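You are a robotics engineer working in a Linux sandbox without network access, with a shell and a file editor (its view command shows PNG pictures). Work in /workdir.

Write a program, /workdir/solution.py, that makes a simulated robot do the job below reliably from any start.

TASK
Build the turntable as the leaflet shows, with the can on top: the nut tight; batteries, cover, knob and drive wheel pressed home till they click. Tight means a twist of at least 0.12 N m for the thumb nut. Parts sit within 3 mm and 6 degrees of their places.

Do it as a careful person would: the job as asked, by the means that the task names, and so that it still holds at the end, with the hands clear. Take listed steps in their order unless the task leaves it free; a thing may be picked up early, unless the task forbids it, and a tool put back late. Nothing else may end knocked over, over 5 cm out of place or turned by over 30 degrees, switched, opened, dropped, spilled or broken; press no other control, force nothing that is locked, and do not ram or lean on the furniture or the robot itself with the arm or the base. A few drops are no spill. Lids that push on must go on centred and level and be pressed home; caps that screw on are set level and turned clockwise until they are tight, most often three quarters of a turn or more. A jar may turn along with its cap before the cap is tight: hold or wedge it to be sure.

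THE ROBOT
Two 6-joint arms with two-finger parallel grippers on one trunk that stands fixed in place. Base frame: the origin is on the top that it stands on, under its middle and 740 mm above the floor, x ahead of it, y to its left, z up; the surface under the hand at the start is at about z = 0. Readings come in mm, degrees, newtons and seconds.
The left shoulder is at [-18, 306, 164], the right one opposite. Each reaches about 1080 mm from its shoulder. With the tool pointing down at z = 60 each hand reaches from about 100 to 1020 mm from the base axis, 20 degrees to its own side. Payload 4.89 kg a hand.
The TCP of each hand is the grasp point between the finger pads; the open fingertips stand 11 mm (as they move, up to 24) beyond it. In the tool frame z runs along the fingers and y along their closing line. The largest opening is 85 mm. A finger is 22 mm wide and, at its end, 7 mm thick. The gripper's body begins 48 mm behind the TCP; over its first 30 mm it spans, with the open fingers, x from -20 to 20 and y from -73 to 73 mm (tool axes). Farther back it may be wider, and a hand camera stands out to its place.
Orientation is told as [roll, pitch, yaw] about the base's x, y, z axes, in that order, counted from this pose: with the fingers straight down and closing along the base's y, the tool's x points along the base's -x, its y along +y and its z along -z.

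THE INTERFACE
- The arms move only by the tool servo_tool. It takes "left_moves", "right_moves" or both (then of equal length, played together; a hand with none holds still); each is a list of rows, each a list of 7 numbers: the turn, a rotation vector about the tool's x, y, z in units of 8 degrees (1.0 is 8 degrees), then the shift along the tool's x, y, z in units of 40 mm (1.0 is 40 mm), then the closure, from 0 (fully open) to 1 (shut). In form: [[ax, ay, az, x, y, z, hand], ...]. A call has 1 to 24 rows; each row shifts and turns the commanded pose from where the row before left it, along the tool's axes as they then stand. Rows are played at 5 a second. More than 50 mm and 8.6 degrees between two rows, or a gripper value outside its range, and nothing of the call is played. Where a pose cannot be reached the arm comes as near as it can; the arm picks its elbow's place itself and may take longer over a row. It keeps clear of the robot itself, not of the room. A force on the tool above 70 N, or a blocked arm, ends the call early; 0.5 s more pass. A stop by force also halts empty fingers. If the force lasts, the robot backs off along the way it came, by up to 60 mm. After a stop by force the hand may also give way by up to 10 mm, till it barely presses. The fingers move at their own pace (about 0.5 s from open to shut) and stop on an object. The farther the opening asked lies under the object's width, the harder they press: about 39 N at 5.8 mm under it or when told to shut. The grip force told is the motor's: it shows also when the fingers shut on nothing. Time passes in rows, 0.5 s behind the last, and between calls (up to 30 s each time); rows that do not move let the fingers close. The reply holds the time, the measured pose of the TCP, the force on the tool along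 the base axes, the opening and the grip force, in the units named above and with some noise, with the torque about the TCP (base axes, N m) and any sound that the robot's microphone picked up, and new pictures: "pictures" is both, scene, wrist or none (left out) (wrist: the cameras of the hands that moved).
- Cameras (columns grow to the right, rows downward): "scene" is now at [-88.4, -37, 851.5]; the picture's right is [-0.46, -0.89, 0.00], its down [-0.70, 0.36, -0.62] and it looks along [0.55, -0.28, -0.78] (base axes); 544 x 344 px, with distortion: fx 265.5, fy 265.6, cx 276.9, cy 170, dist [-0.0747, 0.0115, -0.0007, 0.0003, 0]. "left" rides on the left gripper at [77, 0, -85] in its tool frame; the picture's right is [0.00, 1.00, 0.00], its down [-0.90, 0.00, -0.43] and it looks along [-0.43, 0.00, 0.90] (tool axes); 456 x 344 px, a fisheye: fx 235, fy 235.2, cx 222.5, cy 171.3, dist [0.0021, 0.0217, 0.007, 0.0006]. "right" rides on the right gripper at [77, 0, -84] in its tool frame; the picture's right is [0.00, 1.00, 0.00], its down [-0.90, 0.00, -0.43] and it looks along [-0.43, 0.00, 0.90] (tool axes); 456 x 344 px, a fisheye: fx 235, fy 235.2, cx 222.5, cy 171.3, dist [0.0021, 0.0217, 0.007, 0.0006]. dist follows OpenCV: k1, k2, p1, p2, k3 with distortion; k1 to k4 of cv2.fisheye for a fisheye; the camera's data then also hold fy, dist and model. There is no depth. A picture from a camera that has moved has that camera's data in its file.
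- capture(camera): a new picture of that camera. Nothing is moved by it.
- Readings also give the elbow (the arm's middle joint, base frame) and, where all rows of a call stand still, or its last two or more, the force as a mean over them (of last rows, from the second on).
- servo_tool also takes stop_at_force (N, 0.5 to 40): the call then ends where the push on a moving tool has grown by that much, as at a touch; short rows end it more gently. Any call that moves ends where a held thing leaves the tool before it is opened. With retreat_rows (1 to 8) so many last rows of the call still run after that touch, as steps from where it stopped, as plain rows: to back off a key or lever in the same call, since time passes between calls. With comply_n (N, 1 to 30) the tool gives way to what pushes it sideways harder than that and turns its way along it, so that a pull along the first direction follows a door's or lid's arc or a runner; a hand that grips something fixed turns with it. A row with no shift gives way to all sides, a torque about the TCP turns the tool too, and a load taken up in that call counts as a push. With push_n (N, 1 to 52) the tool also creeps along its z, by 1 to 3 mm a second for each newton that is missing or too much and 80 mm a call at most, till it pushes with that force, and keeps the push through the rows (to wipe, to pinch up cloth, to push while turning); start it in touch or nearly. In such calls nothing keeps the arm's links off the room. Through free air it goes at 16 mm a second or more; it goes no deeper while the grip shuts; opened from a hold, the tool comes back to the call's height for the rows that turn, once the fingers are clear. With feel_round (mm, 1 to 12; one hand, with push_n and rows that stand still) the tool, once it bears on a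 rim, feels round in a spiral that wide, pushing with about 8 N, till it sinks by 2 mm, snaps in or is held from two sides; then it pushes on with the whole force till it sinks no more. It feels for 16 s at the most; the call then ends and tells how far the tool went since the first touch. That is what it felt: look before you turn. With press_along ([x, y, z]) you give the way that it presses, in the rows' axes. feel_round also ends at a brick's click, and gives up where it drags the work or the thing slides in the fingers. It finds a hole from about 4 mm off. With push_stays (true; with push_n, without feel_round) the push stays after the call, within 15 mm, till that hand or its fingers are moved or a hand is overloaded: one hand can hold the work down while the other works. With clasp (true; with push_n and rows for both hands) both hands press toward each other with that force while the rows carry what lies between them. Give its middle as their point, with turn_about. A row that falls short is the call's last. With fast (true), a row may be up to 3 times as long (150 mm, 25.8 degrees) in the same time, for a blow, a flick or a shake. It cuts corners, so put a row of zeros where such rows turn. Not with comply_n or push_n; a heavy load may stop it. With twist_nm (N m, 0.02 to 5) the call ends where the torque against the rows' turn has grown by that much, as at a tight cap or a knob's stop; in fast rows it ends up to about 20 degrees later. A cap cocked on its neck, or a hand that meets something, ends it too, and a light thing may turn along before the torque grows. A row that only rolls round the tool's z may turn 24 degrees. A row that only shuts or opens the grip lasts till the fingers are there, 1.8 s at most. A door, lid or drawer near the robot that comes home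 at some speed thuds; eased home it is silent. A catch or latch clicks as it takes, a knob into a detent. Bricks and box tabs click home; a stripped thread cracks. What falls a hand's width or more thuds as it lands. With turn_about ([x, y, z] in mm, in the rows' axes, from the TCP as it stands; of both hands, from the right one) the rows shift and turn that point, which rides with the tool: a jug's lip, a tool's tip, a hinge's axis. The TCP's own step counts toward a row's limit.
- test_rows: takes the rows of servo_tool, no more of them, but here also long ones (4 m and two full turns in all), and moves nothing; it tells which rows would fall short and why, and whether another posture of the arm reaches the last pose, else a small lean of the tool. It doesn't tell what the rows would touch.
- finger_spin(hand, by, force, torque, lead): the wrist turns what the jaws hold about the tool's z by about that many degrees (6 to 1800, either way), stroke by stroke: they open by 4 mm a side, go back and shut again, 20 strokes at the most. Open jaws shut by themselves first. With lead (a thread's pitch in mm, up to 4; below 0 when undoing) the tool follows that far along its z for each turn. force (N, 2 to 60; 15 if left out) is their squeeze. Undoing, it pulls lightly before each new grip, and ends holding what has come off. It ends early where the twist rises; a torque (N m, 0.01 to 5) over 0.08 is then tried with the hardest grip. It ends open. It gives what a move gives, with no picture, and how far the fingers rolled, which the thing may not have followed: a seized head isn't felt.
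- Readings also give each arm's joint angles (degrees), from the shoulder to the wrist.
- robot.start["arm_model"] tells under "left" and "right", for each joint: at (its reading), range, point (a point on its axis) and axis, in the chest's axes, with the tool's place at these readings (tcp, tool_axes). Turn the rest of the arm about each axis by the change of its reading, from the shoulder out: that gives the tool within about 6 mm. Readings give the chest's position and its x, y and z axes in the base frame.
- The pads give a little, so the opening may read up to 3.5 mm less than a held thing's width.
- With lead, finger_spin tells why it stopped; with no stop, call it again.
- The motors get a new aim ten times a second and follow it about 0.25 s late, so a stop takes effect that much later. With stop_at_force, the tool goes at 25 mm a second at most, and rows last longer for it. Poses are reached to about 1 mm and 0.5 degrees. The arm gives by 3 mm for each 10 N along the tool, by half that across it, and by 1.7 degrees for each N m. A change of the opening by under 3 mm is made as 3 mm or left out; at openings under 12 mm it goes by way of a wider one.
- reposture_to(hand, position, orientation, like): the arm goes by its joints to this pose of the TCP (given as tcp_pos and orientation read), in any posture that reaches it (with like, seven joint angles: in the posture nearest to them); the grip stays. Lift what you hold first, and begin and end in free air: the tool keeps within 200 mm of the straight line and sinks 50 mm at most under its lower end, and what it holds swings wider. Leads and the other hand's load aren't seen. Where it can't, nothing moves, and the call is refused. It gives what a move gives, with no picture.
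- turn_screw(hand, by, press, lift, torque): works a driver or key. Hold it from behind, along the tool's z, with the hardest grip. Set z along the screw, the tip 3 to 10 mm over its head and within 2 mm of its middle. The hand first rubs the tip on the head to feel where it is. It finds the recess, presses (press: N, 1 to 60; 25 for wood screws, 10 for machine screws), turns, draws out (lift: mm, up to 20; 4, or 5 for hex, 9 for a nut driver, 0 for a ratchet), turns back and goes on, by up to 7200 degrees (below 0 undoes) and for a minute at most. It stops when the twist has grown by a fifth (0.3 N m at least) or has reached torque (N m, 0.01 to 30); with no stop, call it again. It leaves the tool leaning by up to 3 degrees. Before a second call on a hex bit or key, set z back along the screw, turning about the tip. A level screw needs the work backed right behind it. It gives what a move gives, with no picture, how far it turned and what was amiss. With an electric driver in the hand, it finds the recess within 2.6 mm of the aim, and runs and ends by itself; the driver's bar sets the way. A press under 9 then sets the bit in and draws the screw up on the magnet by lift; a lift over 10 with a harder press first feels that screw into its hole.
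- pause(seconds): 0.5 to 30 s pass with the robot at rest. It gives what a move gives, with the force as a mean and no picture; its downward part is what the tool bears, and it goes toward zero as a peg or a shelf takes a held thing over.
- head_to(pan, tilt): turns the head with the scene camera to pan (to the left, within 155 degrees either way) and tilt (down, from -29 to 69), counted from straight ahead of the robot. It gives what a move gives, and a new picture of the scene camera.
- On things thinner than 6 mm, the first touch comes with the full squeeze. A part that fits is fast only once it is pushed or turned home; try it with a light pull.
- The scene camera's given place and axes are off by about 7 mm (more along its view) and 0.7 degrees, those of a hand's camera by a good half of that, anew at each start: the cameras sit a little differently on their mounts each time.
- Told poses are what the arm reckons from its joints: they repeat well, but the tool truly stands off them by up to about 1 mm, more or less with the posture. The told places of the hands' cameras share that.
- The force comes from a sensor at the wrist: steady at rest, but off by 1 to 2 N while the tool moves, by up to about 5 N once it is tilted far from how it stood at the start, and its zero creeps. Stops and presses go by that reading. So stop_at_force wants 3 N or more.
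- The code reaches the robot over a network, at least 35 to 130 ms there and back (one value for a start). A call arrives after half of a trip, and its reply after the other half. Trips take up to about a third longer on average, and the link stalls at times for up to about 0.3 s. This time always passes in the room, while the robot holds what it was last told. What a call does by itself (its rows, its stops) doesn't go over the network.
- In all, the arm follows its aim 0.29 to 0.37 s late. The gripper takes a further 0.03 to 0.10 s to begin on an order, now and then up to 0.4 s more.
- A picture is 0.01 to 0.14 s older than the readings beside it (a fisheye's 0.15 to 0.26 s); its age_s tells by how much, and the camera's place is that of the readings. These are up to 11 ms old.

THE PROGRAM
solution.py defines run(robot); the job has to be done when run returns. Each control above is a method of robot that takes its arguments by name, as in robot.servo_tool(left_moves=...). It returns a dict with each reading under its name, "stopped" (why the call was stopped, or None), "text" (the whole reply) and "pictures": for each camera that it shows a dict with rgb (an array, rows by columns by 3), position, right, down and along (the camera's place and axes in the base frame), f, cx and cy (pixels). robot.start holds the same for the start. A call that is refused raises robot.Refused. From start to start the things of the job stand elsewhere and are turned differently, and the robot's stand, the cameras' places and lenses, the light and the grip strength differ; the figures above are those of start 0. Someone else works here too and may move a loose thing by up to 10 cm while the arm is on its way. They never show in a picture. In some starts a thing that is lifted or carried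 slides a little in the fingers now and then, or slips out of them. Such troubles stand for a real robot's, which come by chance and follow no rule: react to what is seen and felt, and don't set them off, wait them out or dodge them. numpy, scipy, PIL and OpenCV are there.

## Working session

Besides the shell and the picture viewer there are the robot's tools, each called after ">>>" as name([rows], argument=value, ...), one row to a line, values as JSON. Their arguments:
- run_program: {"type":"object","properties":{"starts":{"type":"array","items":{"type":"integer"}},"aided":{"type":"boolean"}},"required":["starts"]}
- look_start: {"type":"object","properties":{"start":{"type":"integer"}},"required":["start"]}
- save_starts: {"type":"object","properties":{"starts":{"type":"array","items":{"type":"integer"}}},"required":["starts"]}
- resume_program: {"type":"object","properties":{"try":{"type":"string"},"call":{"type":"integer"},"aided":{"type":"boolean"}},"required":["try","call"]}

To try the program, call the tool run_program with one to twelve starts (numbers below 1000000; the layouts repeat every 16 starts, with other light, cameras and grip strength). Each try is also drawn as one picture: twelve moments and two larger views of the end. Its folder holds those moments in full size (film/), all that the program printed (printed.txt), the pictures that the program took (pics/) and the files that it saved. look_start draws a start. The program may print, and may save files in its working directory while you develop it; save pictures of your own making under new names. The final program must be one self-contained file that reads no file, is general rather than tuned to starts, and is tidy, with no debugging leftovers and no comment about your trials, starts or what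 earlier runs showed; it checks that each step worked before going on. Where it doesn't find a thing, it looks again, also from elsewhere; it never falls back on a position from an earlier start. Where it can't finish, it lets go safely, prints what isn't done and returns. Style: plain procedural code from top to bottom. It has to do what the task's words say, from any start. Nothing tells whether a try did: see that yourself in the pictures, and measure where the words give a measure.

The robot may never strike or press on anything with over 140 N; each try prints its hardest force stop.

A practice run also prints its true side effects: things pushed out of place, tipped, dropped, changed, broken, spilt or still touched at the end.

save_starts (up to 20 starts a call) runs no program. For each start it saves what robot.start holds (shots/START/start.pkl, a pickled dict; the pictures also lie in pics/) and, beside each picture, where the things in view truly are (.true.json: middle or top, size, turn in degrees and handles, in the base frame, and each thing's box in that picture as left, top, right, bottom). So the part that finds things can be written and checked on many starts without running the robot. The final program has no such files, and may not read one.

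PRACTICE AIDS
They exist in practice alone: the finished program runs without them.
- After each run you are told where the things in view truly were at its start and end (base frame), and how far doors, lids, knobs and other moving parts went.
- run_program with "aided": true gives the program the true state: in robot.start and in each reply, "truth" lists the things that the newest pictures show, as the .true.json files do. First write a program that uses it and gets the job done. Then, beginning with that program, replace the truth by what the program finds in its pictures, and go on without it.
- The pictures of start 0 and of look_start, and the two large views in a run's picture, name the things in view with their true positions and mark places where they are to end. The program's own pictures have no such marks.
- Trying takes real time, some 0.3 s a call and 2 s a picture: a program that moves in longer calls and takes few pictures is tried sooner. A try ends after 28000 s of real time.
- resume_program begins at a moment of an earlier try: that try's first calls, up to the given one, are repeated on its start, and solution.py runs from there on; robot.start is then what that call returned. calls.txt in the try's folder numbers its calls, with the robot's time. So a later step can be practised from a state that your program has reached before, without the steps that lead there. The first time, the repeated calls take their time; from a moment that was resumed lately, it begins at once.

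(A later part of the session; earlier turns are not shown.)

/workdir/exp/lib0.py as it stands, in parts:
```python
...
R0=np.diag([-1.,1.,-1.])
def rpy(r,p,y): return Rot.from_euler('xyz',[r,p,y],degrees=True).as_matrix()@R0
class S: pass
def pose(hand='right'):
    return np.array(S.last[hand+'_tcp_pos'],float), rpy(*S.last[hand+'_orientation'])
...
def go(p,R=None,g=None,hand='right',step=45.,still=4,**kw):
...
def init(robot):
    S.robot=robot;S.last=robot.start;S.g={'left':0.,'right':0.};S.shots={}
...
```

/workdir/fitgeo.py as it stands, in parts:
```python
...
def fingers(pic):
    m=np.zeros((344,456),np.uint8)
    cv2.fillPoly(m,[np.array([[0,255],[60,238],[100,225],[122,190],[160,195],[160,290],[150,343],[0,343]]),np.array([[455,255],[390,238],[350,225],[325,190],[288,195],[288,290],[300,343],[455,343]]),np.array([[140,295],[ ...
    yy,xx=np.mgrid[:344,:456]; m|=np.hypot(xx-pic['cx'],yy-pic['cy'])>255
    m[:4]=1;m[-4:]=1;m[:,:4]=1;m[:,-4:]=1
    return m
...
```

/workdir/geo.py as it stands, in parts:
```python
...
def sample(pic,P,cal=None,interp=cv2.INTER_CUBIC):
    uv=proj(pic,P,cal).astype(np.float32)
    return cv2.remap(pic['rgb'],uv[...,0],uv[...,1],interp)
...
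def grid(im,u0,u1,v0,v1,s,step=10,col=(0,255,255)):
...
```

```bash
cd /workdir; grep -n 'time\|right_j\|REF\|right_tcp' runs/008_start0/printed.txt; python3 - <<'E'
from geo import *
d=pickle.load(open('runs/008_start0/shots.pkl','rb'))
ims=[]
for n in ['g-90_0','g-90_0.5','g-90_0.78','g0_0.78']:
    s=d[n];t=np.array(s['tcp']);u0,u1,v0,v1,sc=-120,120,-35,190,2
    U,V=np.meshgrid(np.arange(u0,u1,1/sc),np.arange(v1,v0,-1/sc))
    im=sample(s['pic'],t+np.stack([U,U*0+(11 if n[1]=='-' else 0),V],-1))[:,:,::-1]
    ims.append(grid((255*(im/255)**.6).astype(np.uint8),u0,u1,v0,v1,sc,20))
r1=np.hstack(ims)
ims=[]
for n in ['g-90_0.5','g-90_0.78','tip','g-90_1']:
    s=d[n];t=np.array(s['tcp']);u0,u1,v0,v1,sc=-48,48,-30,50,5
    U,V=np.meshgrid(np.arange(u0,u1,1/sc),np.arange(v1,v0,-1/sc))
    im=sample(s['pic'],t+np.stack([U,U*0+11,V],-1))[:,:,::-1]
    ims.append(grid((255*(im/255)**.6).astype(np.uint8),u0,u1,v0,v1,sc,10))
cv2.imwrite('v/a.png',np.vstack([r1,np.hstack(ims)]))
E
```

```text
12:time: 32.9
21:right_tcp_pos: [128.6, -780.0, 149.6]
27:right_joint angles: [-100.7, -14.3, 0.0, 132.3, 118.0, 89.9, -100.5]
33:time: 38.1
42:right_tcp_pos: [129.9, -779.4, 149.4]
48:right_joint angles: [-100.5, 12.9, 0.0, 105.5, -61.4, -89.9, 79.5]
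```

View /workdir/v/a.png

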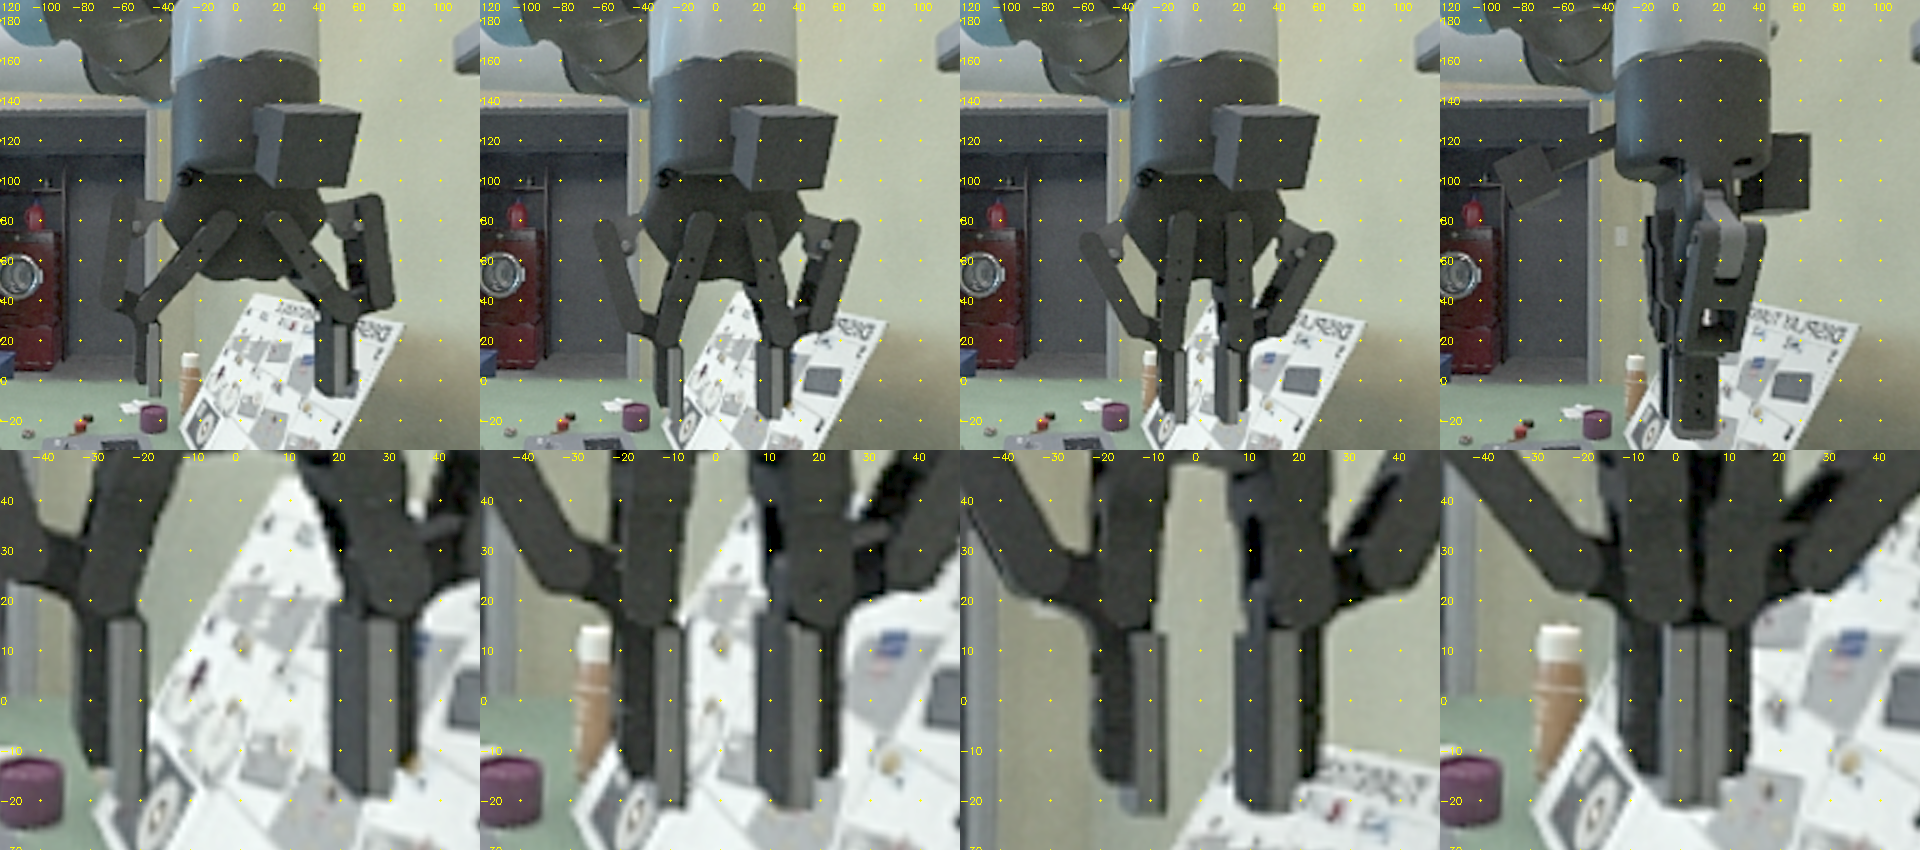

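```bash
cd /workdir; cat > exp/e7.py <<'E'
import re
def rot(yaw,pitch=0,roll=0): return Rot.from_euler('ZXY',[yaw,roll,pitch],degrees=True).as_matrix()@R0
def run(robot):
    init(robot)
    go([450,200,330],rpy(0,0,0),hand='left')
    out=[];rng=np.random.default_rng(0)
    a=np.array([np.cos(np.radians(-50)),np.sin(np.radians(-50)),0]);O=np.array([60,-420,0.])
    S.g['right']=.55
    for yaw in range(-220,90,30):
        go(O+a*330+[0,0,200],rot(yaw+ (0 if yaw>-220 else 110)),still=0)
        go(O+a*330+[0,0,200],rot(yaw),still=0)
        p0,Ra=pose()
        for k in range(45):
            lean=rng.choice([0,5,10,15,20,25,30,35]);dd=-50+rng.uniform(-70,70);z=rng.choice([27,27,37,37,60,80,110,150])
            d=np.radians(dd);R=Rot.from_rotvec(lean*np.array([-np.sin(d),np.cos(d),0]),degrees=True).as_matrix()@rot(yaw)
            rv=Rot.from_matrix(Ra.T@R).as_rotvec(degrees=True)
            p1=O+a*330+[0,0,z];p2=O+a*80+[0,0,z]
            r=robot.test_rows(right_moves=[[*map(float,rv/8),*map(float,Ra.T@(p1-p0)/40),.55],[0,0,0,*map(float,R.T@(p2-p1)/40),.55]])
            m=re.search(r'row (\d): (.*?); short by ([\d.]+)',r['text'])
            if m: out.append((yaw,lean,dd,z,R,int(m.group(1)),m.group(2),80+float(m.group(3))))
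    pickle.dump(out,open('reach.pkl','wb'))
E
cat exp/lib0.py exp/e7.py > solution.py
```

```text
(no output)
```

>>> run_program(starts=[0], aided=true)

```text
start 0: the program ran to its end; ended at 59 s after 518 calls; force stops 0; side effects: none; picture: runs/009_start0/film.png
truly, at the start (base frame, mm): turntable base middle [306.0, -493.0, 40.0], turned -97.0 degrees; motor middle [148.0, -558.0, 21.0], turned 168.0 degrees; roller middle [243.0, -156.0, 16.0], turned -88.0 degrees; roller middle [245.0, -200.0, 16.0], turned -88.0 degrees; roller middle [247.0, -244.0, 16.0], turned -88.0 degrees; roller middle [249.0, -288.0, 16.0], turned -88.0 degrees; ball bearing middle [160.0, -702.0, 5.0], turned -169.0 degrees; platter middle [381.0, -208.0, 11.0], turned 172.0 degrees; plinth middle [395.0, -743.0, 20.0], turned -176.0 degrees; display can middle [480.0, -824.0, 64.0], turned -102.0 degrees; battery middle [180.0, -181.0, 15.0], turned -88.0 degrees; battery middle [184.0, -269.0, 15.0], turned -88.0 degrees; battery cover middle [367.0, -855.0, 8.0], turned -107.0 degrees; speed knob middle [254.0, -732.0, 9.0], turned -180.0 degrees; drive wheel middle [264.0, -783.0, 6.0], turned -153.0 degrees; thumb nut middle [247.0, -680.0, 6.0], turned 164.0 degrees
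truly, at the end (base frame, mm): turntable base middle [306.0, -493.0, 40.0], turned -97.0 degrees; motor middle [148.0, -558.0, 21.0], turned 168.0 degrees; roller middle [243.0, -156.0, 16.0], turned -88.0 degrees; roller middle [245.0, -200.0, 16.0], turned -88.0 degrees; roller middle [247.0, -244.0, 16.0], turned -88.0 degrees; roller middle [249.0, -288.0, 16.0], turned -88.0 degrees; ball bearing middle [160.0, -702.0, 5.0], turned -169.0 degrees; platter middle [381.0, -208.0, 11.0], turned 172.0 degrees; plinth middle [395.0, -743.0, 20.0], turned -176.0 degrees; display can middle [480.0, -824.0, 64.0], turned -102.0 degrees; battery middle [180.0, -181.0, 15.0], turned -88.0 degrees; battery middle [184.0, -269.0, 15.0], turned -88.0 degrees; battery cover middle [367.0, -855.0, 8.0], turned -107.0 degrees; speed knob middle [254.0, -732.0, 9.0], turned -180.0 degrees; drive wheel middle [264.0, -783.0, 6.0], turned -153.0 degrees; thumb nut middle [247.0, -680.0, 6.0], turned 164.0 degrees
go [450 200 330] -> [449.8 199.7 329.9] [0.0, 0.0, 0.0] F [0.1, 0.1, 0.2] open 85.1 t 2.7
go [ 272.1 -672.8  200. ] -> [ 271.7 -673.2  199.6] [0.1, -0.3, -110.4] F [0.4, 0.0, 0.2] open 38.9 t 6.1
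go [ 272.1 -672.8  200. ] -> [ 272.2 -672.5  200.2] [-0.1, -0.2, 140.4] F [0.6, 0.2, -0.4] open 38.9 t 9.6
go [ 272.1 -672.8  200. ] -> [ 271.8 -672.9  199.8] [-0.1, 0.2, 169.9] F [0.1, -0.1, 0.5] open 38.9 t 13.4
go [ 272.1 -672.8  200. ] -> [ 272.  -672.6  199.9] [-0.1, 0.0, 170.0] F [0.3, 0.1, 0.2] open 38.9 t 14.3
go [ 272.1 -672.8  200. ] -> [ 272.4 -672.9  200.5] [0.0, 0.0, -159.7] F [0.0, 0.3, 0.2] open 38.9 t 18.1
go [ 272.1 -672.8  200. ] -> [ 272.8 -672.9  200.2] [-0.1, 0.0, -160.3] F [0.3, 0.3, -0.4] open 38.9 t 19.0
go [ 272.1 -672.8  200. ] -> [ 271.4 -673.1  199.5] [0.0, 0.0, -130.0] F [0.3, 0.3, -0.4] open 38.9 t 22.8
go [ 272.1 -672.8  200. ] -> [ 272.  -672.   199.7] [0.0, 0.0, -130.1] F [0.2, 0.1, -0.5] open 38.9 t 23.7
go [ 272.1 -672.8  200. ] -> [ 272.4 -673.5  200.1] [0.0, 0.0, -99.9] F [0.1, 0.5, -0.2] open 38.9 t 27.5
go [ 272.1 -672.8  200. ] -> [ 272.4 -673.5  200. ] [0.0, 0.0, -100.0] F [0.5, 0.6, -0.1] open 38.9 t 28.4
go [ 272.1 -672.8  200. ] -> [ 271.7 -671.9  199.8] [0.0, 0.0, -70.1] F [0.3, -0.4, 0.0] open 38.9 t 32.2
go [ 272.1 -672.8  200. ] -> [ 272.2 -673.4  201. ] [0.0, 0.0, -70.2] F [0.6, 0.4, -0.1] open 38.9 t 33.1
go [ 272.1 -672.8  200. ] -> [ 272.5 -673.1  199.6] [0.0, 0.0, -39.8] F [0.0, 0.0, -0.8] open 38.9 t 36.9
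go [ 272.1 -672.8  200. ] -> [ 271.9 -671.6  199.7] [0.0, 0.0, -39.9] F [0.2, 0.3, -0.7] open 38.9 t 37.8
go [ 272.1 -672.8  200. ] -> [ 272.4 -673.2  200.2] [0.0, 0.0, -10.0] F [-0.1, 0.2, -0.4] open 38.9 t 41.6
go [ 272.1 -672.8  200. ] -> [ 271.6 -672.8  200.2] [0.0, 0.0, -10.1] F [0.4, 0.4, 0.1] open 38.9 t 42.5
go [ 272.1 -672.8  200. ] -> [ 271.8 -672.8  200.1] [0.0, 0.0, 20.0] F [0.2, 0.3, -0.5] open 38.9 t 46.3
go [ 272.1 -672.8  200. ] -> [ 272.7 -673.4  200. ] [0.0, 0.0, 19.9] F [0.2, 0.2, -0.5] open 38.9 t 47.2
go [ 272.1 -672.8  200. ] -> [ 271.7 -672.4  199.9] [0.0, 0.0, 50.1] F [0.8, -0.2, -0.2] open 38.9 t 51.2
go [ 272.1 -672.8  200. ] -> [ 271.7 -672.4  199.9] [0.0, 0.0, 49.9] F [0.7, 0.0, -0.1] open 38.9 t 52.1
go [ 272.1 -672.8  200. ] -> [ 272.6 -672.8  200. ] [0.1, 0.1, 80.1] F [0.2, 0.5, -0.6] open 38.9 t 55.9
go [ 272.1 -672.8  200. ] -> [ 272.6 -672.8  200. ] [0.1, 0.1, 80.0] F [0.3, 0.3, -0.5] open 38.9 t 56.8
```

```bash
cd /workdir; cat > reachfit.py <<'E'
import pickle,numpy as np,collections
out=pickle.load(open('runs/009_start0/reach.pkl','rb'))
print(collections.Counter((o[5],o[6]) for o in out))
a=np.array([np.cos(np.radians(-50)),np.sin(np.radians(-50)),0])
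def arm(p,R):
    W=p-242*R[:,2]-[0,0,164]; r=np.hypot(*W[:2]); j1=np.arctan2(W[1],W[0])-np.arcsin(min(1,127/r))
    e=np.array([np.cos(j1),np.sin(j1),0]);l=np.array([-e[1],e[0],0])
    d=np.cross(l,-R[:,2]);d/=np.linalg.norm(d)
    W1=W-100*d; s,h=W1@e,W1[2]; D=np.hypot(s,h)
    el=np.arctan2(h,s)+np.arccos(np.clip((425**2+D*D-392**2)/(2*425*D),-1,1))
    u=np.cos(el)*e+np.sin(el)*np.array([0,0,1])
    return dict(W=W,W1=W1,e=e,l=l,u=u,D=D,r=r,el=np.degrees(el))
def segd(P,A,B):
    t=np.clip((P-A)@(B-A)/((B-A)@(B-A)),0,1);return np.linalg.norm(P-A-t*(B-A))
if __name__=='__main__':
  rows=[]
  for yaw,lean,dd,z,R,row,why,r in out:
    if row!=2: continue
    p=a*r+[0,0,z];k=arm(p,R);q=p-[0,0,164]
    body=min(min(segd(q-t*R[:,2],k['l']*60,k['l']*150),segd(q-t*R[:,2],np.array([0,0,-164.]),np.array([0,0,30.]))) for t in range(60,243,10))
    cam=q+R@[85,0,-100];cam=min(segd(cam,k['l']*60,k['l']*150),segd(cam,np.array([0,0,-164.]),np.array([0,0,30.])))
    ua=segd(k['W1'],k['l']*138,k['l']*138+425*k['u'])
    rows.append((lean,z,round(dd+50),yaw+50,r,round(k['D']),round(k['r']),round(body),round(cam),round(ua),why[:12]))
  rows.sort()
  print('lean z dir yaw r | D rW body cam ua')
  for r in rows[::6]: print(*r)
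  A=np.array([r[:10] for r in rows])
  for i,n in zip(range(5,10),'D rW body cam ua'.split()): print(n,np.percentile(A[:,i],[0,5,25,50,75,95,100]))
  m=(A[:,5]>175)
  print(m.sum())
  for r in A[m][::5]: print(*r.astype(int))
E
python3 reachfit.py
```

```text
Counter({(2, "the arm would meet the robot's body"): 480, (2, 'joint 6 at its end (1 is at the shoulder)'): 15})
lean z dir yaw r | D rW body cam ua
0 27 -20 10 250.0 156 250 215 155 144 the arm woul
0 27 37 100 250.0 156 250 215 273 144 the arm woul
0 37 -55 -170 241.0 156 241 205 272 144 the arm woul
0 37 2 -20 242.0 156 242 206 126 145 the arm woul
0 60 13 -140 216.0 157 216 175 204 145 the arm woul
0 80 21 -170 199.0 167 199 153 213 154 the arm woul
0 110 -50 -140 205.0 198 205 161 194 182 the arm woul
0 110 6 -170 197.0 195 197 151 214 179 the arm woul
0 150 3 130 187.0 231 187 145 238 211 joint 6 at i
5 27 -30 -140 224.0 155 243 197 229 144 the arm woul
5 27 61 -20 241.0 157 252 217 137 146 the arm woul
5 37 -10 -170 214.0 156 235 188 252 145 the arm woul
5 37 48 -20 227.0 157 242 203 121 145 the arm woul
5 60 -2 -80 193.0 162 214 162 104 149 the arm woul
5 80 -20 10 189.0 178 209 152 102 165 the arm woul
5 110 -42 70 197.0 208 213 155 193 192 the arm woul
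5 150 -33 10 186.0 243 204 151 127 221 the arm woul
10 27 -68 -170 219.0 156 238 183 242 144 the arm woul
10 27 9 100 199.0 156 241 189 244 144 the arm woul
10 37 -60 -80 203.0 156 227 167 105 145 the arm woul
10 60 -67 -80 205.0 174 225 162 102 161 the arm woul
10 60 13 10 171.0 162 212 153 94 150 the arm woul
10 80 -28 100 177.0 187 215 145 215 172 the arm woul
10 80 45 -80 177.0 172 209 158 107 159 the arm woul
10 110 -32 10 183.0 217 220 148 117 199 the arm woul
10 110 37 100 159.0 196 194 136 203 181 the arm woul
10 150 -6 40 172.0 250 214 152 152 227 the arm woul
10 150 66 -80 162.0 224 183 143 108 205 the arm woul
15 27 18 100 179.0 156 239 182 232 144 the arm woul
15 27 38 -110 195.0 158 247 198 201 146 the arm woul
15 37 -29 130 166.0 158 223 150 235 146 joint 6 at i
15 37 -4 10 164.0 157 227 159 100 146 the arm woul
15 60 -54 -110 192.0 185 234 157 139 171 the arm woul
15 80 -49 10 187.0 201 233 150 113 185 the arm woul
15 80 48 -20 183.0 183 230 177 96 169 the arm woul
15 110 -55 130 204.0 234 245 164 256 214 joint 6 at i
15 110 45 -50 175.0 208 224 167 103 191 the arm woul
15 150 -23 130 151.0 254 210 131 224 230 joint 6 at i
20 27 -66 40 192.0 163 238 160 162 151 the arm woul
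20 27 -2 -20 170.0 173 253 181 98 160 the arm woul
20 27 53 -20 193.0 158 252 203 120 146 the arm woul
20 37 -24 70 157.0 169 235 154 184 156 the arm woul
20 37 69 -80 209.0 158 251 211 185 146 the arm woul
20 60 -16 -20 170.0 198 250 164 95 182 the arm woul
20 80 -59 130 219.0 228 271 182 273 209 joint 6 at i
20 80 62 130 149.0 161 202 147 223 149 the arm woul
20 150 -55 -50 171.0 266 229 135 125 240 the arm woul
20 150 10 -110 134.0 252 216 135 138 229 the arm woul
20 150 64 -20 149.0 225 199 151 103 206 the arm woul
25 27 8 -80 136.0 159 238 160 110 147 the arm woul
25 27 43 100 162.0 156 247 181 217 144 the arm woul
25 37 -11 40 142.0 175 243 155 139 161 the arm woul
25 37 13 70 136.0 164 237 157 167 152 the arm woul
25 60 -60 -80 189.0 205 256 155 104 189 the arm woul
25 60 14 -110 136.0 182 236 150 146 168 the arm woul
25 80 -18 70 149.0 214 248 144 185 196 the arm woul
25 80 29 100 136.0 190 231 146 200 176 the arm woul
25 110 -27 -140 163.0 246 258 150 186 224 the arm woul
25 150 -52 -140 187.0 284 262 158 203 254 the arm woul
25 150 39 -110 129.0 243 218 142 151 221 the arm woul
30 27 -36 130 151.0 185 259 160 247 170 joint 6 at i
30 27 51 -140 156.0 157 251 176 248 145 the arm woul
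30 37 -6 100 136.0 186 257 160 216 171 the arm woul
30 37 46 -50 142.0 158 242 164 110 146 the arm woul
30 60 -58 -110 176.0 211 262 148 132 193 the arm woul
30 80 -45 -170 171.0 232 270 151 214 212 the arm woul
30 80 -14 40 143.0 223 262 148 149 204 the arm woul
30 80 58 -110 136.0 173 225 152 174 160 the arm woul
30 110 12 -50 133.0 235 253 145 103 215 the arm woul
30 150 -4 10 132.0 274 253 144 139 246 the arm woul
35 27 -69 -50 200.0 205 281 174 101 188 the arm woul
35 27 -29 130 132.0 188 262 156 240 173 the arm woul
35 27 32 40 119.0 162 248 149 116 149 the arm woul
35 27 61 -50 159.0 157 256 178 146 145 the arm woul
35 37 -44 -110 139.0 191 258 144 116 177 the arm woul
35 37 -16 70 137.0 202 273 163 190 186 the arm woul
35 37 24 130 136.0 190 269 168 243 175 the arm woul
35 60 -68 70 186.0 217 271 147 207 199 the arm woul
35 60 44 -20 137.0 187 256 163 92 172 the arm woul
35 80 -40 100 136.0 222 258 127 210 204 the arm woul
35 110 -46 40 172.0 267 287 153 176 241 the arm woul
35 110 21 -20 106.0 223 241 126 93 205 the arm woul
35 150 20 130 119.0 267 254 143 229 241 the arm woul
D [155.  156.  158.  184.  218.5 264.3 313. ]
rW [177. 197. 225. 241. 252. 272. 372.]
body [114.  135.  149.5 157.  176.  207.  261. ]
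cam [ 91.   99.  112.5 170.  214.  259.9 352. ]
ua [143.  144.  146.  170.  200.5 239.  276. ]
280
0 80 36 -50 227 181 227 188 108 167
0 110 -11 -80 199 195 199 153 105 180
0 110 15 -20 214 201 214 172 102 185
0 150 3 130 187 231 187 145 238 211
5 80 -24 -80 195 181 214 159 104 167
5 110 -42 70 197 208 213 155 193 192
5 150 -38 -140 189 244 206 153 192 222
5 150 14 40 180 239 201 152 148 218
10 80 -43 -110 194 194 227 158 146 178
10 80 -22 130 175 186 215 145 232 172
10 110 -46 -50 200 223 231 162 104 204
10 110 -7 40 180 216 222 154 147 198
10 110 54 -50 192 203 219 174 105 187
10 150 24 -50 157 239 196 141 104 217
10 150 66 -80 162 224 183 143 108 205
15 60 -46 130 186 185 234 156 243 171
15 80 21 -170 157 183 217 148 216 169
15 110 -59 70 199 230 237 154 201 210
15 110 18 -140 160 214 220 149 186 196
15 150 -47 -50 166 257 214 132 117 233
15 150 -12 10 164 259 226 151 132 235
20 37 -30 -50 188 191 263 183 104 176
20 60 -17 10 158 189 238 151 106 174
20 80 -59 130 219 228 271 182 273 209
20 110 -53 70 191 240 250 154 203 219
20 150 -55 -50 171 266 229 135 125 240
20 150 -3 -80 132 254 215 129 112 231
20 150 46 130 122 230 189 126 212 210
25 37 -49 -170 171 184 250 157 210 170
25 60 -52 10 177 203 253 151 119 187
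25 60 14 -110 136 182 236 150 146 168
25 80 12 10 135 199 236 143 101 183
25 110 -35 -110 169 248 259 150 151 225
25 110 25 -50 146 225 242 154 103 206
25 150 -18 -140 152 276 251 150 188 248
30 27 -49 10 161 184 257 157 120 170
30 27 17 -50 144 179 262 173 108 165
30 37 -14 -50 154 201 273 173 102 185
30 60 -58 -110 176 211 262 148 132 193
30 80 -45 -170 171 232 270 151 214 212
30 80 -16 -170 142 222 261 146 214 204
30 80 40 -110 137 194 242 155 172 179
30 110 3 40 132 238 253 141 141 217
30 150 -66 40 202 290 275 160 184 259
30 150 9 -140 123 265 243 139 179 239
35 27 -69 40 183 193 267 159 172 178
35 27 -29 130 132 188 262 156 240 173
35 37 -47 -110 139 189 255 141 110 174
35 37 -17 10 122 189 258 149 107 174
35 37 5 -140 128 193 267 162 207 178
35 60 -66 130 287 298 366 256 347 265
35 60 44 -20 137 187 256 163 92 172
35 80 -38 10 157 240 280 150 134 218
35 110 -46 40 172 267 287 153 176 241
35 110 17 70 117 233 253 137 166 213
35 150 -60 -110 197 301 292 164 191 268
```

```bash
cd /workdir; cat > reachfit2.py <<'E'
from reachfit import *
from scipy.optimize import least_squares
S=[(a*r+[0,0,z],R) for yaw,lean,dd,z,R,row,why,r in out if row==2 and 'meet' in why]
K=[arm(p,R) for p,R in S]
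def marg(x,split=False):
    D0,l0,l1,b,c,cx,cz,t0,w0=x;o=[]
    for (p,R),k in zip(S,K):
        q=p-[0,0,164];P=q-np.linspace(t0,w0,8)[:,None]*R[:,2];C=q+R@[cx,0,cz]
        def d(P):
            t=np.clip(P@k['l'],l0,l1);return np.linalg.norm(P-t[...,None]*k['l'],axis=-1)
        m=[k['D']-D0,d(P).min()-b,d(C)-c]
        o.append(m)
    o=np.array(o);return o if split else o.min(1)
r=least_squares(marg,[157,0,170,140,100,85,-100,80,242],loss='soft_l1',f_scale=2)
print(r.x.round(1),np.percentile(r.fun,[0,1,5,25,50,75,95,99,100]).round(1),np.bincount(marg(r.x,True).argmin(1)))
print(np.percentile(marg([157,0,170,140,102,85,-100,90,242]),[0,1,5,25,50,75,95,99,100]).round(1))
E
python3 reachfit2.py
```

```text
Counter({(2, "the arm would meet the robot's body"): 480, (2, 'joint 6 at its end (1 is at the shoulder)'): 15})
[ 156.9    0.  1358.4  153.1  101.3   85.9 -103.8   82.9   75.1] [-30.8 -19.7 -12.   -2.3  -0.2   3.1   9.2  18.5  23.5] [148 255  77]
[-11.3  -9.2  -4.1  -0.5   2.8  16.5  27.6  39.6  48.3]
```

```bash
cd /workdir; mkdir -p src; cat > src/p0_head.py <<'E'
"""Builds the display turntable with the right arm, in the order of the leaflet.

Lengths are in mm, angles in degrees. A pose of the hand is [x, y, z, yaw, pitch, roll]: the TCP,
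the turn about the vertical, the lean about the closing line, and the lean across it.
"""
from types import SimpleNamespace

import cv2
import numpy as np
from scipy import ndimage
from scipy.optimize import least_squares, linear_sum_assignment
from scipy.spatial.transform import Rotation

DOWN = np.diag([-1.0, 1.0, -1.0])
UP = np.array([0.0, 0.0, 1.0])

rig = SimpleNamespace()


class Trouble(Exception):
    """A step cannot be finished."""
E
cat > src/p1_motion.py <<'E'


# ---------------------------------------------------------------- moving the hand

def axes(pose):
    """The tool's axes as the columns of a matrix."""
    return Rotation.from_euler('ZXY', [pose[3], pose[5], pose[4]], degrees=True).as_matrix() @ DOWN


def wrap(angle, period=360.0):
    return (angle + period / 2) % period - period / 2


def heading(angle):
    return np.array([np.cos(np.radians(angle)), np.sin(np.radians(angle)), 0.0])


def shifted(pose, by):
    return np.r_[pose[:3] + by, pose[3:]]


def backed(pose, by):
    """The pose drawn back along the fingers."""
    return shifted(pose, -by * axes(pose)[:, 2])


def finger_reach(opening):
    """How far the fingertips stand beyond the TCP."""
    return 24.0 - 13.0 * (opening / 85.0) ** 2.8


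def measured():
    turn = Rotation.from_euler('xyz', rig.reading['right_orientation'], degrees=True)
    yaw, roll, pitch = turn.as_euler('ZXY', degrees=True)
    return np.r_[rig.reading['right_tcp_pos'], rig.pose[3] + wrap(yaw - rig.pose[3]), pitch, roll]


def rows_through(poses):
    rows, last = [], rig.pose
    for pose in poses:
        frame = axes(last)
        turn = Rotation.from_matrix(frame.T @ axes(pose)).as_rotvec(degrees=True)
        row = np.r_[turn / 8, frame.T @ (pose[:3] - last[:3]) / 40, 1 - rig.opening / 85]
        rows.append([float(value) for value in row.round(6)])
        last = pose
    return rows


def in_steps(poses, step):
    """Even steps along the way from the commanded pose through the given ones."""
    way = np.array([rig.pose, *poses])
    legs = np.diff(way, axis=0)
    rows = np.maximum(np.linalg.norm(legs[:, :3], axis=1) / step, np.linalg.norm(legs[:, 3:], axis=1) / 7.5)
    marks = np.r_[0, np.cumsum(rows + 1e-9)]
    at = np.linspace(0, marks[-1], int(np.ceil(marks[-1])) + 1)[1:]
    return list(np.array([np.interp(at, marks, column) for column in way.T]).T)


def take_reading(reading):
    rig.reading = reading
    rig.clicked = rig.clicked or 'click' in str(reading.get('sound', ''))


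def resync():
    """Take the measured pose for the commanded one, after the robot has changed that itself."""
    rig.pose, rig.trust = measured(), 1


def play(poses, step=40.0, rest=0, **options):
    """Move through the poses and rest for some rows; returns why it stopped early, or None."""
    steps = in_steps(poses, step) if len(poses) else []
    steps += [steps[-1] if steps else rig.pose] * rest
    while steps:
        part, steps = steps[:24], steps[24:]
        first = rig.pose
        take_reading(rig.robot.servo_tool(right_moves=rows_through(part), **options))
        rig.pose = part[-1]
        if rig.reading['stopped']:
            way = rig.pose[:3] - first[:3]
            if 'as was asked' in rig.reading['stopped'] and way.any():
                share = (measured()[:3] - first[:3]) @ way / (way @ way)
                rig.pose, rig.trust = first + share * (rig.pose - first), min(rig.trust, 3)
            else:
                resync()
            return rig.reading['stopped']
    return None


def move(*poses, step=40.0, rest=2):
    """A move through free air, which has to arrive."""
    stopped = play(poses, step, rest)
    if stopped:
        raise Trouble(f'the arm was stopped ({stopped})')
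    error = measured() - rig.pose
    if np.abs(error).max() > 4:
        resync()
        raise Trouble('the arm fell short of its aim')
    if rest:
        rig.trust = min(rig.trust + 1, 10)
        rig.pose = rig.pose + error / rig.trust


def set_opening(opening):
    """Drive the fingers to an opening; returns the opening that they reach."""
    rig.opening = float(np.clip(opening, 0, 85))
    play([], rest=2)
    return rig.reading['right_opening']


def force():
    return np.array(rig.reading['right_ft_force'])


def park_left_arm(start):
    """Take the left hand up and to its own side, out of the right arm's way."""
    x, y, z = start['left_tcp_pos']
    frame = Rotation.from_euler('xyz', start['left_orientation'], degrees=True).as_matrix() @ DOWN
    rows = []
    for shift, count in (([0, 0, 370 - z], 4), ([380 - x, 260 - y, 0], 14)):
        rows += [[0, 0, 0, *map(float, frame.T @ shift / 40 / count), 0]] * count
    take_reading(rig.robot.servo_tool(left_moves=rows))
E
cat > src/p3_plan.py <<'E'


# ---------------------------------------------------------------- choosing poses and ways

def polar(point):
    x, y = point[:2] - rig.shoulder[:2]
    return np.hypot(x, y), np.degrees(np.arctan2(y, x))


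def arm_margin(pose):
    """Roughly how far the arm stays from folding onto itself, and the angle of its last joint."""
    frame = axes(pose)
    tcp = pose[:3] - rig.shoulder
    wrist = tcp - 242 * frame[:, 2]
    swing = np.degrees(np.arctan2(wrist[1], wrist[0]) - np.arcsin(min(1, 127 / np.hypot(*wrist[:2]))))
    side = heading(swing + 90)
    link = np.cross(frame[:, 2], side)
    fold = wrist - 100 * link / np.linalg.norm(link)
    points = np.array([tcp - back * frame[:, 2] for back in (90, 140, 190, 242)] + [tcp + frame @ [85, 0, -100]])
    gaps = np.linalg.norm(points - np.clip(points @ side, 0, 170)[:, None] * side, axis=1)
    margin = min(np.hypot(fold @ heading(swing), fold[2]) - 157, gaps[:4].min() - 143, gaps[4] - 103)
    return margin, swing - pose[3]


def unwound(pose):
    """The same pose, with its yaw counted so that the last joint stays within its range."""
    joint = arm_margin(pose)[1]
    return pose + np.array([0, 0, 0, joint - wrap(joint), 0, 0])


def hand_points(opening):
    """Points on the outside of fingers, linkage, body and camera, in the tool's frame."""
    half, tip = opening / 2, finger_reach(opening)
    points = []
    for x, y, z in ((11, half, tip), (11, half + 7, tip), (9, half + 14, tip - 6), (11, half + 14, tip - 22),
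                    (11, half, tip - 37), (15, half + 28, tip - 44), (15, 45 + half * 0.7, tip - 70),
                    (20, 66 + half * 0.17, -80), (20, 20, -50), (28, 28, -105), (28, 28, -150)):
        points += [(i * x, j * y, z) for i in (-1, 0, 1) for j in (-1, 1)]
    points += [(x, y, z) for x, z in ((70, -84), (98, -98), (55, -110), (-62, -85), (-35, -85)) for y in (-20, 0, 20)]
    return np.array(points)


def to_frame(place, points):
    """Points in the frame of a thing that stands at [x, y, yaw]."""
    offset = points - np.r_[place[:2], 0]
    return np.stack([offset @ heading(place[2]), offset @ heading(place[2] + 90), offset[..., 2]], -1)


def from_frame(place, points):
    points = np.asarray(points, float)
    return (np.r_[place[:2], 0] + points[..., :1] * heading(place[2]) + points[..., 1:2] * heading(place[2] + 90)
            + points[..., 2:] * UP)


def room(points, ignore=()):
    """The least distance of the points from the things on the table."""
    least = 1e3
    for name, place in rig.things.items():
        if name in ignore:
            continue
        u, v, z = to_frame(place, points).T
        if name == 'leaflet':
            gap = np.maximum.reduce([abs(u) - 210, 0.48 * z - 0.88 * v, z - 265])
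        elif name == 'base':
            gap = np.maximum.reduce([abs(u) - 140, abs(v) - 88, z - DECK])
            gap = np.minimum(gap, np.maximum(np.hypot(u - SPINDLE[0], v) - 6, z - 80))
        else:
            radius, height = SIZE[name]
            gap = np.maximum(np.hypot(u, v) - radius, z - height)
        least = min(least, gap.min())
    return least


def hand_room(poses, opening, ignore=()):
    points = hand_points(opening)
    return room(np.vstack([pose[:3] + points @ axes(pose).T for pose in poses]), ignore)


def column(pose, rise, height):
    """The way down to a pose from the given height: along the fingers, the last part straight down."""
    low = shifted(pose, rise * UP)
    return [backed(low, max(0.0, height - low[2]) / -axes(pose)[2, 2]), low, pose]


def swing_between(first, last):
    """A way round the arm's foot, bent outward wherever the arm would fold onto itself."""
    (r0, a0), (r1, a1) = polar(first), polar(last)
    count = int(max(np.linalg.norm(last[:3] - first[:3]) / 25, np.abs(last[3:] - first[3:]).max() / 10)) + 2
    margins = [min(arm_margin(pose)[0], 25) for pose in (first, last)]
    way = []
    for share in np.linspace(0, 1, count)[1:-1]:
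        pose = first + share * (last - first)
        outward = heading(a0 + share * (a1 - a0))
        pose[:2] = rig.shoulder[:2] + (r0 + share * (r1 - r0)) * outward[:2]
        wanted = min(25, margins[0] + 150 * share, margins[1] + 150 * (1 - share))
        for _ in range(40):
            if arm_margin(pose)[0] >= wanted:
                break
            pose = shifted(pose, 4 * outward)
        way.append(pose)
    return way + [last]


def route(goal, load=0.0):
    """The lowest clear way to a pose in free air; load is how far a held thing hangs below the TCP."""
    for height in range(int(max(rig.pose[2], goal[2])), 400, 15):
        first, last = column(rig.pose, 0, height)[0], column(goal, 0, height)[0]
        way = [first] + swing_between(first, last)
        under = np.array([pose[:3] - max(load, 24) * UP for pose in way])
        if hand_room(way, rig.opening) > 12 and room(under) > 25:
            break
    return way + [goal]


def in_reach(poses):
    """Whether the arm gets to the first pose and on through the others, with a little to spare."""
    way = swing_between(column(rig.pose, 0, poses[0][2])[0], poses[0])
    way = way[::-max(1, len(way) // 8)][::-1] + poses[1:]
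    inward = -4 * heading(polar(poses[-1])[1])
    way += [shifted(poses[-1], inward - 3 * UP), shifted(poses[-2], inward)]
    return 'every row is in reach' in rig.robot.test_rows(right_moves=rows_through(way))['text']


def travel(goal, load=0.0, rest=2):
    move(*route(goal, load), rest=rest)
E
cat > src/pc_const.py <<'E'

# The base in its own frame: u along its length toward the battery well, v toward its back.
DECK = 32.0
SPINDLE = np.array([-55.0, 0.0])
SOCKET = np.array([5.3, 56.1])
DIAL = np.array([88.0, -48.0])
WELL = np.array([88.0, 38.0])

# Radius and height of what stands on the table.
SIZE = dict(knob=(12, 17), wheel=(12, 11), nut=(12.5, 12.5), bearing=(12, 10), motor=(12.5, 41),
            plinth=(28, 40), can=(22.5, 128), platter=(70, 22), cover=(42, 16))
E
cat > src/dev.py <<'E'

# ---- dev
import pickle
DEV=SimpleNamespace(shots=[],errs=[])
TN={'turntable base':'base','speed knob':'knob','drive wheel':'wheel','thumb nut':'nut','ball bearing':'bearing','motor':'motor','plinth':'plinth','display can':'can','platter':'platter','battery cover':'cover'}
def dsnap(tag):
    r=rig.robot.capture(camera='right')
    DEV.shots.append(dict(tag=tag,pic=r['pictures']['right'],pose=measured(),opening=rig.reading['right_opening'],truth=r.get('truth')))
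    return r
def dsave(): pickle.dump(DEV.shots,open('shots.pkl','wb'))
def dtruth(r):
    for t in r['truth']:
        if t['name'] in TN: rig.things[TN[t['name']]]=np.array([*t['centre'][:2],t['yaw']])
        elif t['name']=='turntable leaflet':
            rig.things['leaflet']=np.r_[(np.array(t['centre'])-96.5*heading(t['yaw']+90))[:2],t['yaw']]
    DEV.truth=r['truth']
E
cat > exp/d1.py <<'E'
def begin(robot):
    start=robot.start
    rig.robot,rig.reading,rig.clicked,rig.things=robot,start,False,{}
    rig.opening=85.0; rig.pose=np.zeros(6); resync(); rig.trust=4
    rig.shoulder=np.array(start['arm_model']['right']['point'][0])+start['chest position']
    park_left_arm(start)
def vis(p):
    p=unwound(np.array(p,float)); tgt=p.copy(); travel(p); e=measured()-tgt; DEV.errs.append(e)
def hover(name,xy,z,yaws,op,rolls=(0,)):
    C=[]
    for yaw in yaws:
        for pitch in range(-35,36,5):
            for roll in rolls:
                p=unwound(np.array([*xy,z,yaw,pitch,roll],float)); p=backed(p,22)
                col=column(p,0,130); m,j=arm_margin(p)
                if m<3 or abs(j)>160: continue
                C.append((np.hypot(pitch,roll)+abs(wrap(yaw))/60,p))
    C.sort(key=lambda c:c[0]);n=0
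    for c,p in C:
        col=column(p,0,130)
        if hand_room([backed(p,b) for b in (0,20,40,70)],op,[name])<4: continue
        n+=1
        if in_reach(col): break
    else:
        print(name,'NO POSE');return
    print(name,round(polar(np.array(xy))[0]),p[3:].round(),'tests',n)
    rig.opening=op
    vis(col[0]); dtruth(dsnap(name+'_high'))
    move(backed(p,30),rest=2); dtruth(dsnap(name+'_low')); move(col[0],rest=0)
def run(robot):
    begin(robot)
    try:
        move(shifted(rig.pose,(310-rig.pose[2])*UP),rest=0)
        for k,p in enumerate([(200,-790,300,0,20,0),(430,-770,300,0,20,0),(400,-500,300,0,10,0),(450,-220,300,0,15,0),(290,-220,260,0,20,0)]):
            vis(p); dtruth(dsnap('survey%d'%k))
        b=rig.things['base']; T=[t for s in DEV.shots for t in s['truth']]
        for k,(u,v,z,yaw,pitch) in enumerate([(20,30,170,90,0),(40,20,130,180,0),(60,0,130,0,0),(40,-20,130,-90,0),(50,70,130,90,25)]):
            p=np.r_[from_frame(b,[u,v,z]),b[2]+yaw,pitch,0]
            while arm_margin(p)[0]<15: p=shifted(p,5*heading(polar(p)[1]))
            vis(p); dtruth(dsnap('cal%d'%k))
        seen=set()
        for t in T:
            if t['name'] in('battery','roller') and tuple(t['centre']) not in seen:
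                seen.add(tuple(t['centre']))
                if t['name']=='roller' and len([s for s in seen if s[2]==16])in(2,3): continue
                hover(t['name'],t['centre'][:2],t['centre'][2],[t['yaw'],t['yaw']+180],24,(0,5,-5,10,-10))
        for name,z,op in [('platter',14,55),('motor',24,40),('knob',8,40),('wheel',5,40),('nut',6,40),('bearing',5,40),('cover',10,28),('plinth',25,70),('can',100,65)]:
            b=rig.things[name]
            hover(name,b[:2],z,[b[2],b[2]+180] if name=='cover' else range(-180,180,15),op)
    except Trouble as e: print('TROUBLE',e,rig.pose)
    E=np.array(DEV.errs); print('err mean',E.mean(0).round(2),'std',E.std(0).round(2),'max',abs(E).max(0).round(2))
    print('leaflet',rig.things.get('leaflet'))
    dsave()
E
cat src/p0_head.py src/pc_const.py src/p1_motion.py src/p3_plan.py src/dev.py exp/d1.py > solution.py
```

```text
(no output)
```

>>> run_program(starts=[14,6], aided=true)

```text
start 14: the program ran to its end; ended at 139 s after 105 calls; force stops 0; side effects: none; picture: runs/010_start14/film.png
truly, at the start (base frame, mm): turntable base middle [437.0, -453.0, 40.0], turned -98.0 degrees; motor middle [159.0, -528.0, 21.0], turned 166.0 degrees; roller middle [187.0, -180.0, 16.0], turned -54.0 degrees; roller middle [213.0, -216.0, 16.0], turned -54.0 degrees; roller middle [239.0, -251.0, 16.0], turned -54.0 degrees; roller middle [265.0, -287.0, 16.0], turned -54.0 degrees; ball bearing middle [350.0, -643.0, 5.0], turned -171.0 degrees; platter middle [474.0, -164.0, 11.0], turned 158.0 degrees; plinth middle [414.0, -685.0, 20.0], turned 171.0 degrees; display can middle [534.0, -752.0, 64.0], turned -114.0 degrees; battery middle [149.0, -236.0, 15.0], turned -54.0 degrees;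 battery middle [200.0, -307.0, 15.0], turned -54.0 degrees; battery cover middle [449.0, -821.0, 8.0], turned -72.0 degrees; speed knob middle [256.0, -704.0, 9.0], turned 165.0 degrees; drive wheel middle [303.0, -700.0, 6.0], turned -175.0 degrees; thumb nut middle [273.0, -617.0, 6.0], turned -142.0 degrees
truly, at the end (base frame, mm): turntable base middle [437.0, -453.0, 40.0], turned -98.0 degrees; roller middle [187.0, -180.0, 16.0], turned -54.0 degrees; roller middle [213.0, -216.0, 16.0], turned -54.0 degrees; roller middle [239.0, -251.0, 16.0], turned -54.0 degrees; roller middle [265.0, -287.0, 16.0], turned -54.0 degrees; ball bearing middle [350.0, -643.0, 5.0], turned -171.0 degrees; platter middle [474.0, -164.0, 11.0], turned 158.0 degrees; plinth middle [414.0, -685.0, 20.0], turned 171.0 degrees; display can middle [534.0, -752.0, 64.0], turned -114.0 degrees; battery middle [149.0, -236.0, 15.0], turned -54.0 degrees; battery middle [200.0, -307.0, 15.0], turned -54.0 degrees; battery cover middle [449.0, -821.0, 8.0], turned -72.0 degrees; speed knob middle [256.0, -704.0, 9.0], turned 165.0 degrees; drive wheel middle [303.0, -700.0, 6.0], turned -175.0 degrees; thumb nut middle [273.0, -617.0, 6.0], turned -142.0 degrees; turntable leaflet middle [664.0, -476.0, 133.0], turned -89.0 degrees
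roller 272 [-54.   0.   0.] tests 1
roller 244 [-54.   0.  -5.] tests 1
battery 205 [-54.   0. -10.] tests 1
battery 180 [126. -10.  10.] tests 1
platter 487 [-0.  0.  0.] tests 1
motor 146 [-240.  -20.    0.] tests 1
knob 345 [0. 0. 0.] tests 1
wheel 371 [0. 0. 0.] tests 1
nut 290 [0. 0. 0.] tests 1
bearing 366 [0. 0. 0.] tests 1
cover 558 [-72.   0.   0.] tests 1
plinth 442 [0. 0. 0.] tests 1
can 579 [0. 0. 0.] tests 1
err mean [-0.15  0.08 -0.26  0.03  0.04  0.02] std [0.36 0.42 0.28 0.12 0.15 0.11] max [0.77 1.1  0.8  0.3  0.5  0.2 ]
leaflet [ 567.51469742 -477.68415722  -89.        ]

start 6: the program ran to its end; ended at 116 s after 102 calls; force stops 0; side effects: none; picture: runs/010_start6/film.png
truly, at the start (base frame, mm): turntable base middle [283.0, -513.0, 40.0], turned -80.0 degrees; motor middle [63.0, -604.0, 21.0], turned -170.0 degrees; roller middle [262.0, -126.0, 16.0], turned -88.0 degrees; roller middle [264.0, -170.0, 16.0], turned -88.0 degrees; roller middle [265.0, -214.0, 16.0], turned -88.0 degrees; roller middle [266.0, -258.0, 16.0], turned -88.0 degrees; ball bearing middle [83.0, -708.0, 5.0], turned -156.0 degrees; platter middle [382.0, -212.0, 11.0], turned 177.0 degrees; plinth middle [322.0, -765.0, 20.0], turned 160.0 degrees; display can middle [354.0, -879.0, 64.0], turned -80.0 degrees; battery middle [199.0, -150.0, 15.0], turned -88.0 degrees; battery middle [201.0, -238.0, 15.0], turned -88.0 degrees; battery cover middle [244.0, -870.0, 8.0], turned -92.0 degrees; speed knob middle [124.0, -627.0, 9.0], turned -163.0 degrees; drive wheel middle [257.0, -701.0, 6.0], turned -179.0 degrees; thumb nut middle [199.0, -703.0, 6.0], turned -173.0 degrees
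truly, at the end (base frame, mm): turntable base middle [283.0, -513.0, 40.0], turned -80.0 degrees; motor middle [63.0, -604.0, 21.0], turned -170.0 degrees; roller middle [262.0, -126.0, 16.0], turned -88.0 degrees; roller middle [264.0, -170.0, 16.0], turned -88.0 degrees; roller middle [265.0, -214.0, 16.0], turned -88.0 degrees; roller middle [266.0, -258.0, 16.0], turned -88.0 degrees; ball bearing middle [83.0, -708.0, 5.0], turned -156.0 degrees; platter middle [382.0, -212.0, 11.0], turned 177.0 degrees; plinth middle [322.0, -765.0, 20.0], turned 160.0 degrees; display can middle [354.0, -879.0, 64.0], turned -80.0 degrees; battery middle [199.0, -150.0, 15.0], turned -88.0 degrees; battery middle [201.0, -238.0, 15.0], turned -88.0 degrees; battery cover middle [244.0, -870.0, 8.0], turned -92.0 degrees; speed knob middle [124.0, -627.0, 9.0], turned -163.0 degrees; drive wheel middle [257.0, -701.0, 6.0], turned -179.0 degrees; thumb nut middle [199.0, -703.0, 6.0], turned -173.0 degrees
roller 357 [-88.   0.   0.] tests 1
roller 262 [-88.   0.   0.] tests 1
battery 304 [-88.   0.   0.] tests 1
battery 230 [-88.  -5.   0.] tests 1
platter 384 [-0.  0.  0.] tests 1
motor 184 [-75.  10.   0.] tests 1
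knob 217 [-30.  10.   0.] tests 1
wheel 343 [0. 0. 0.] tests 1
nut 315 [0. 0. 0.] tests 1
bearing 289 [0. 0. 0.] tests 1
cover 486 [-92.   0.   0.] tests 1
plinth 433 [0. 0. 0.] tests 1
can 545 [0. 0. 0.] tests 1
err mean [ 0.37 -0.05 -0.11 -0.01 -0.03  0.02] std [0.45 0.22 0.3  0.13 0.14 0.11] max [1.36 0.5  0.8  0.2  0.2  0.2 ]
leaflet None
```

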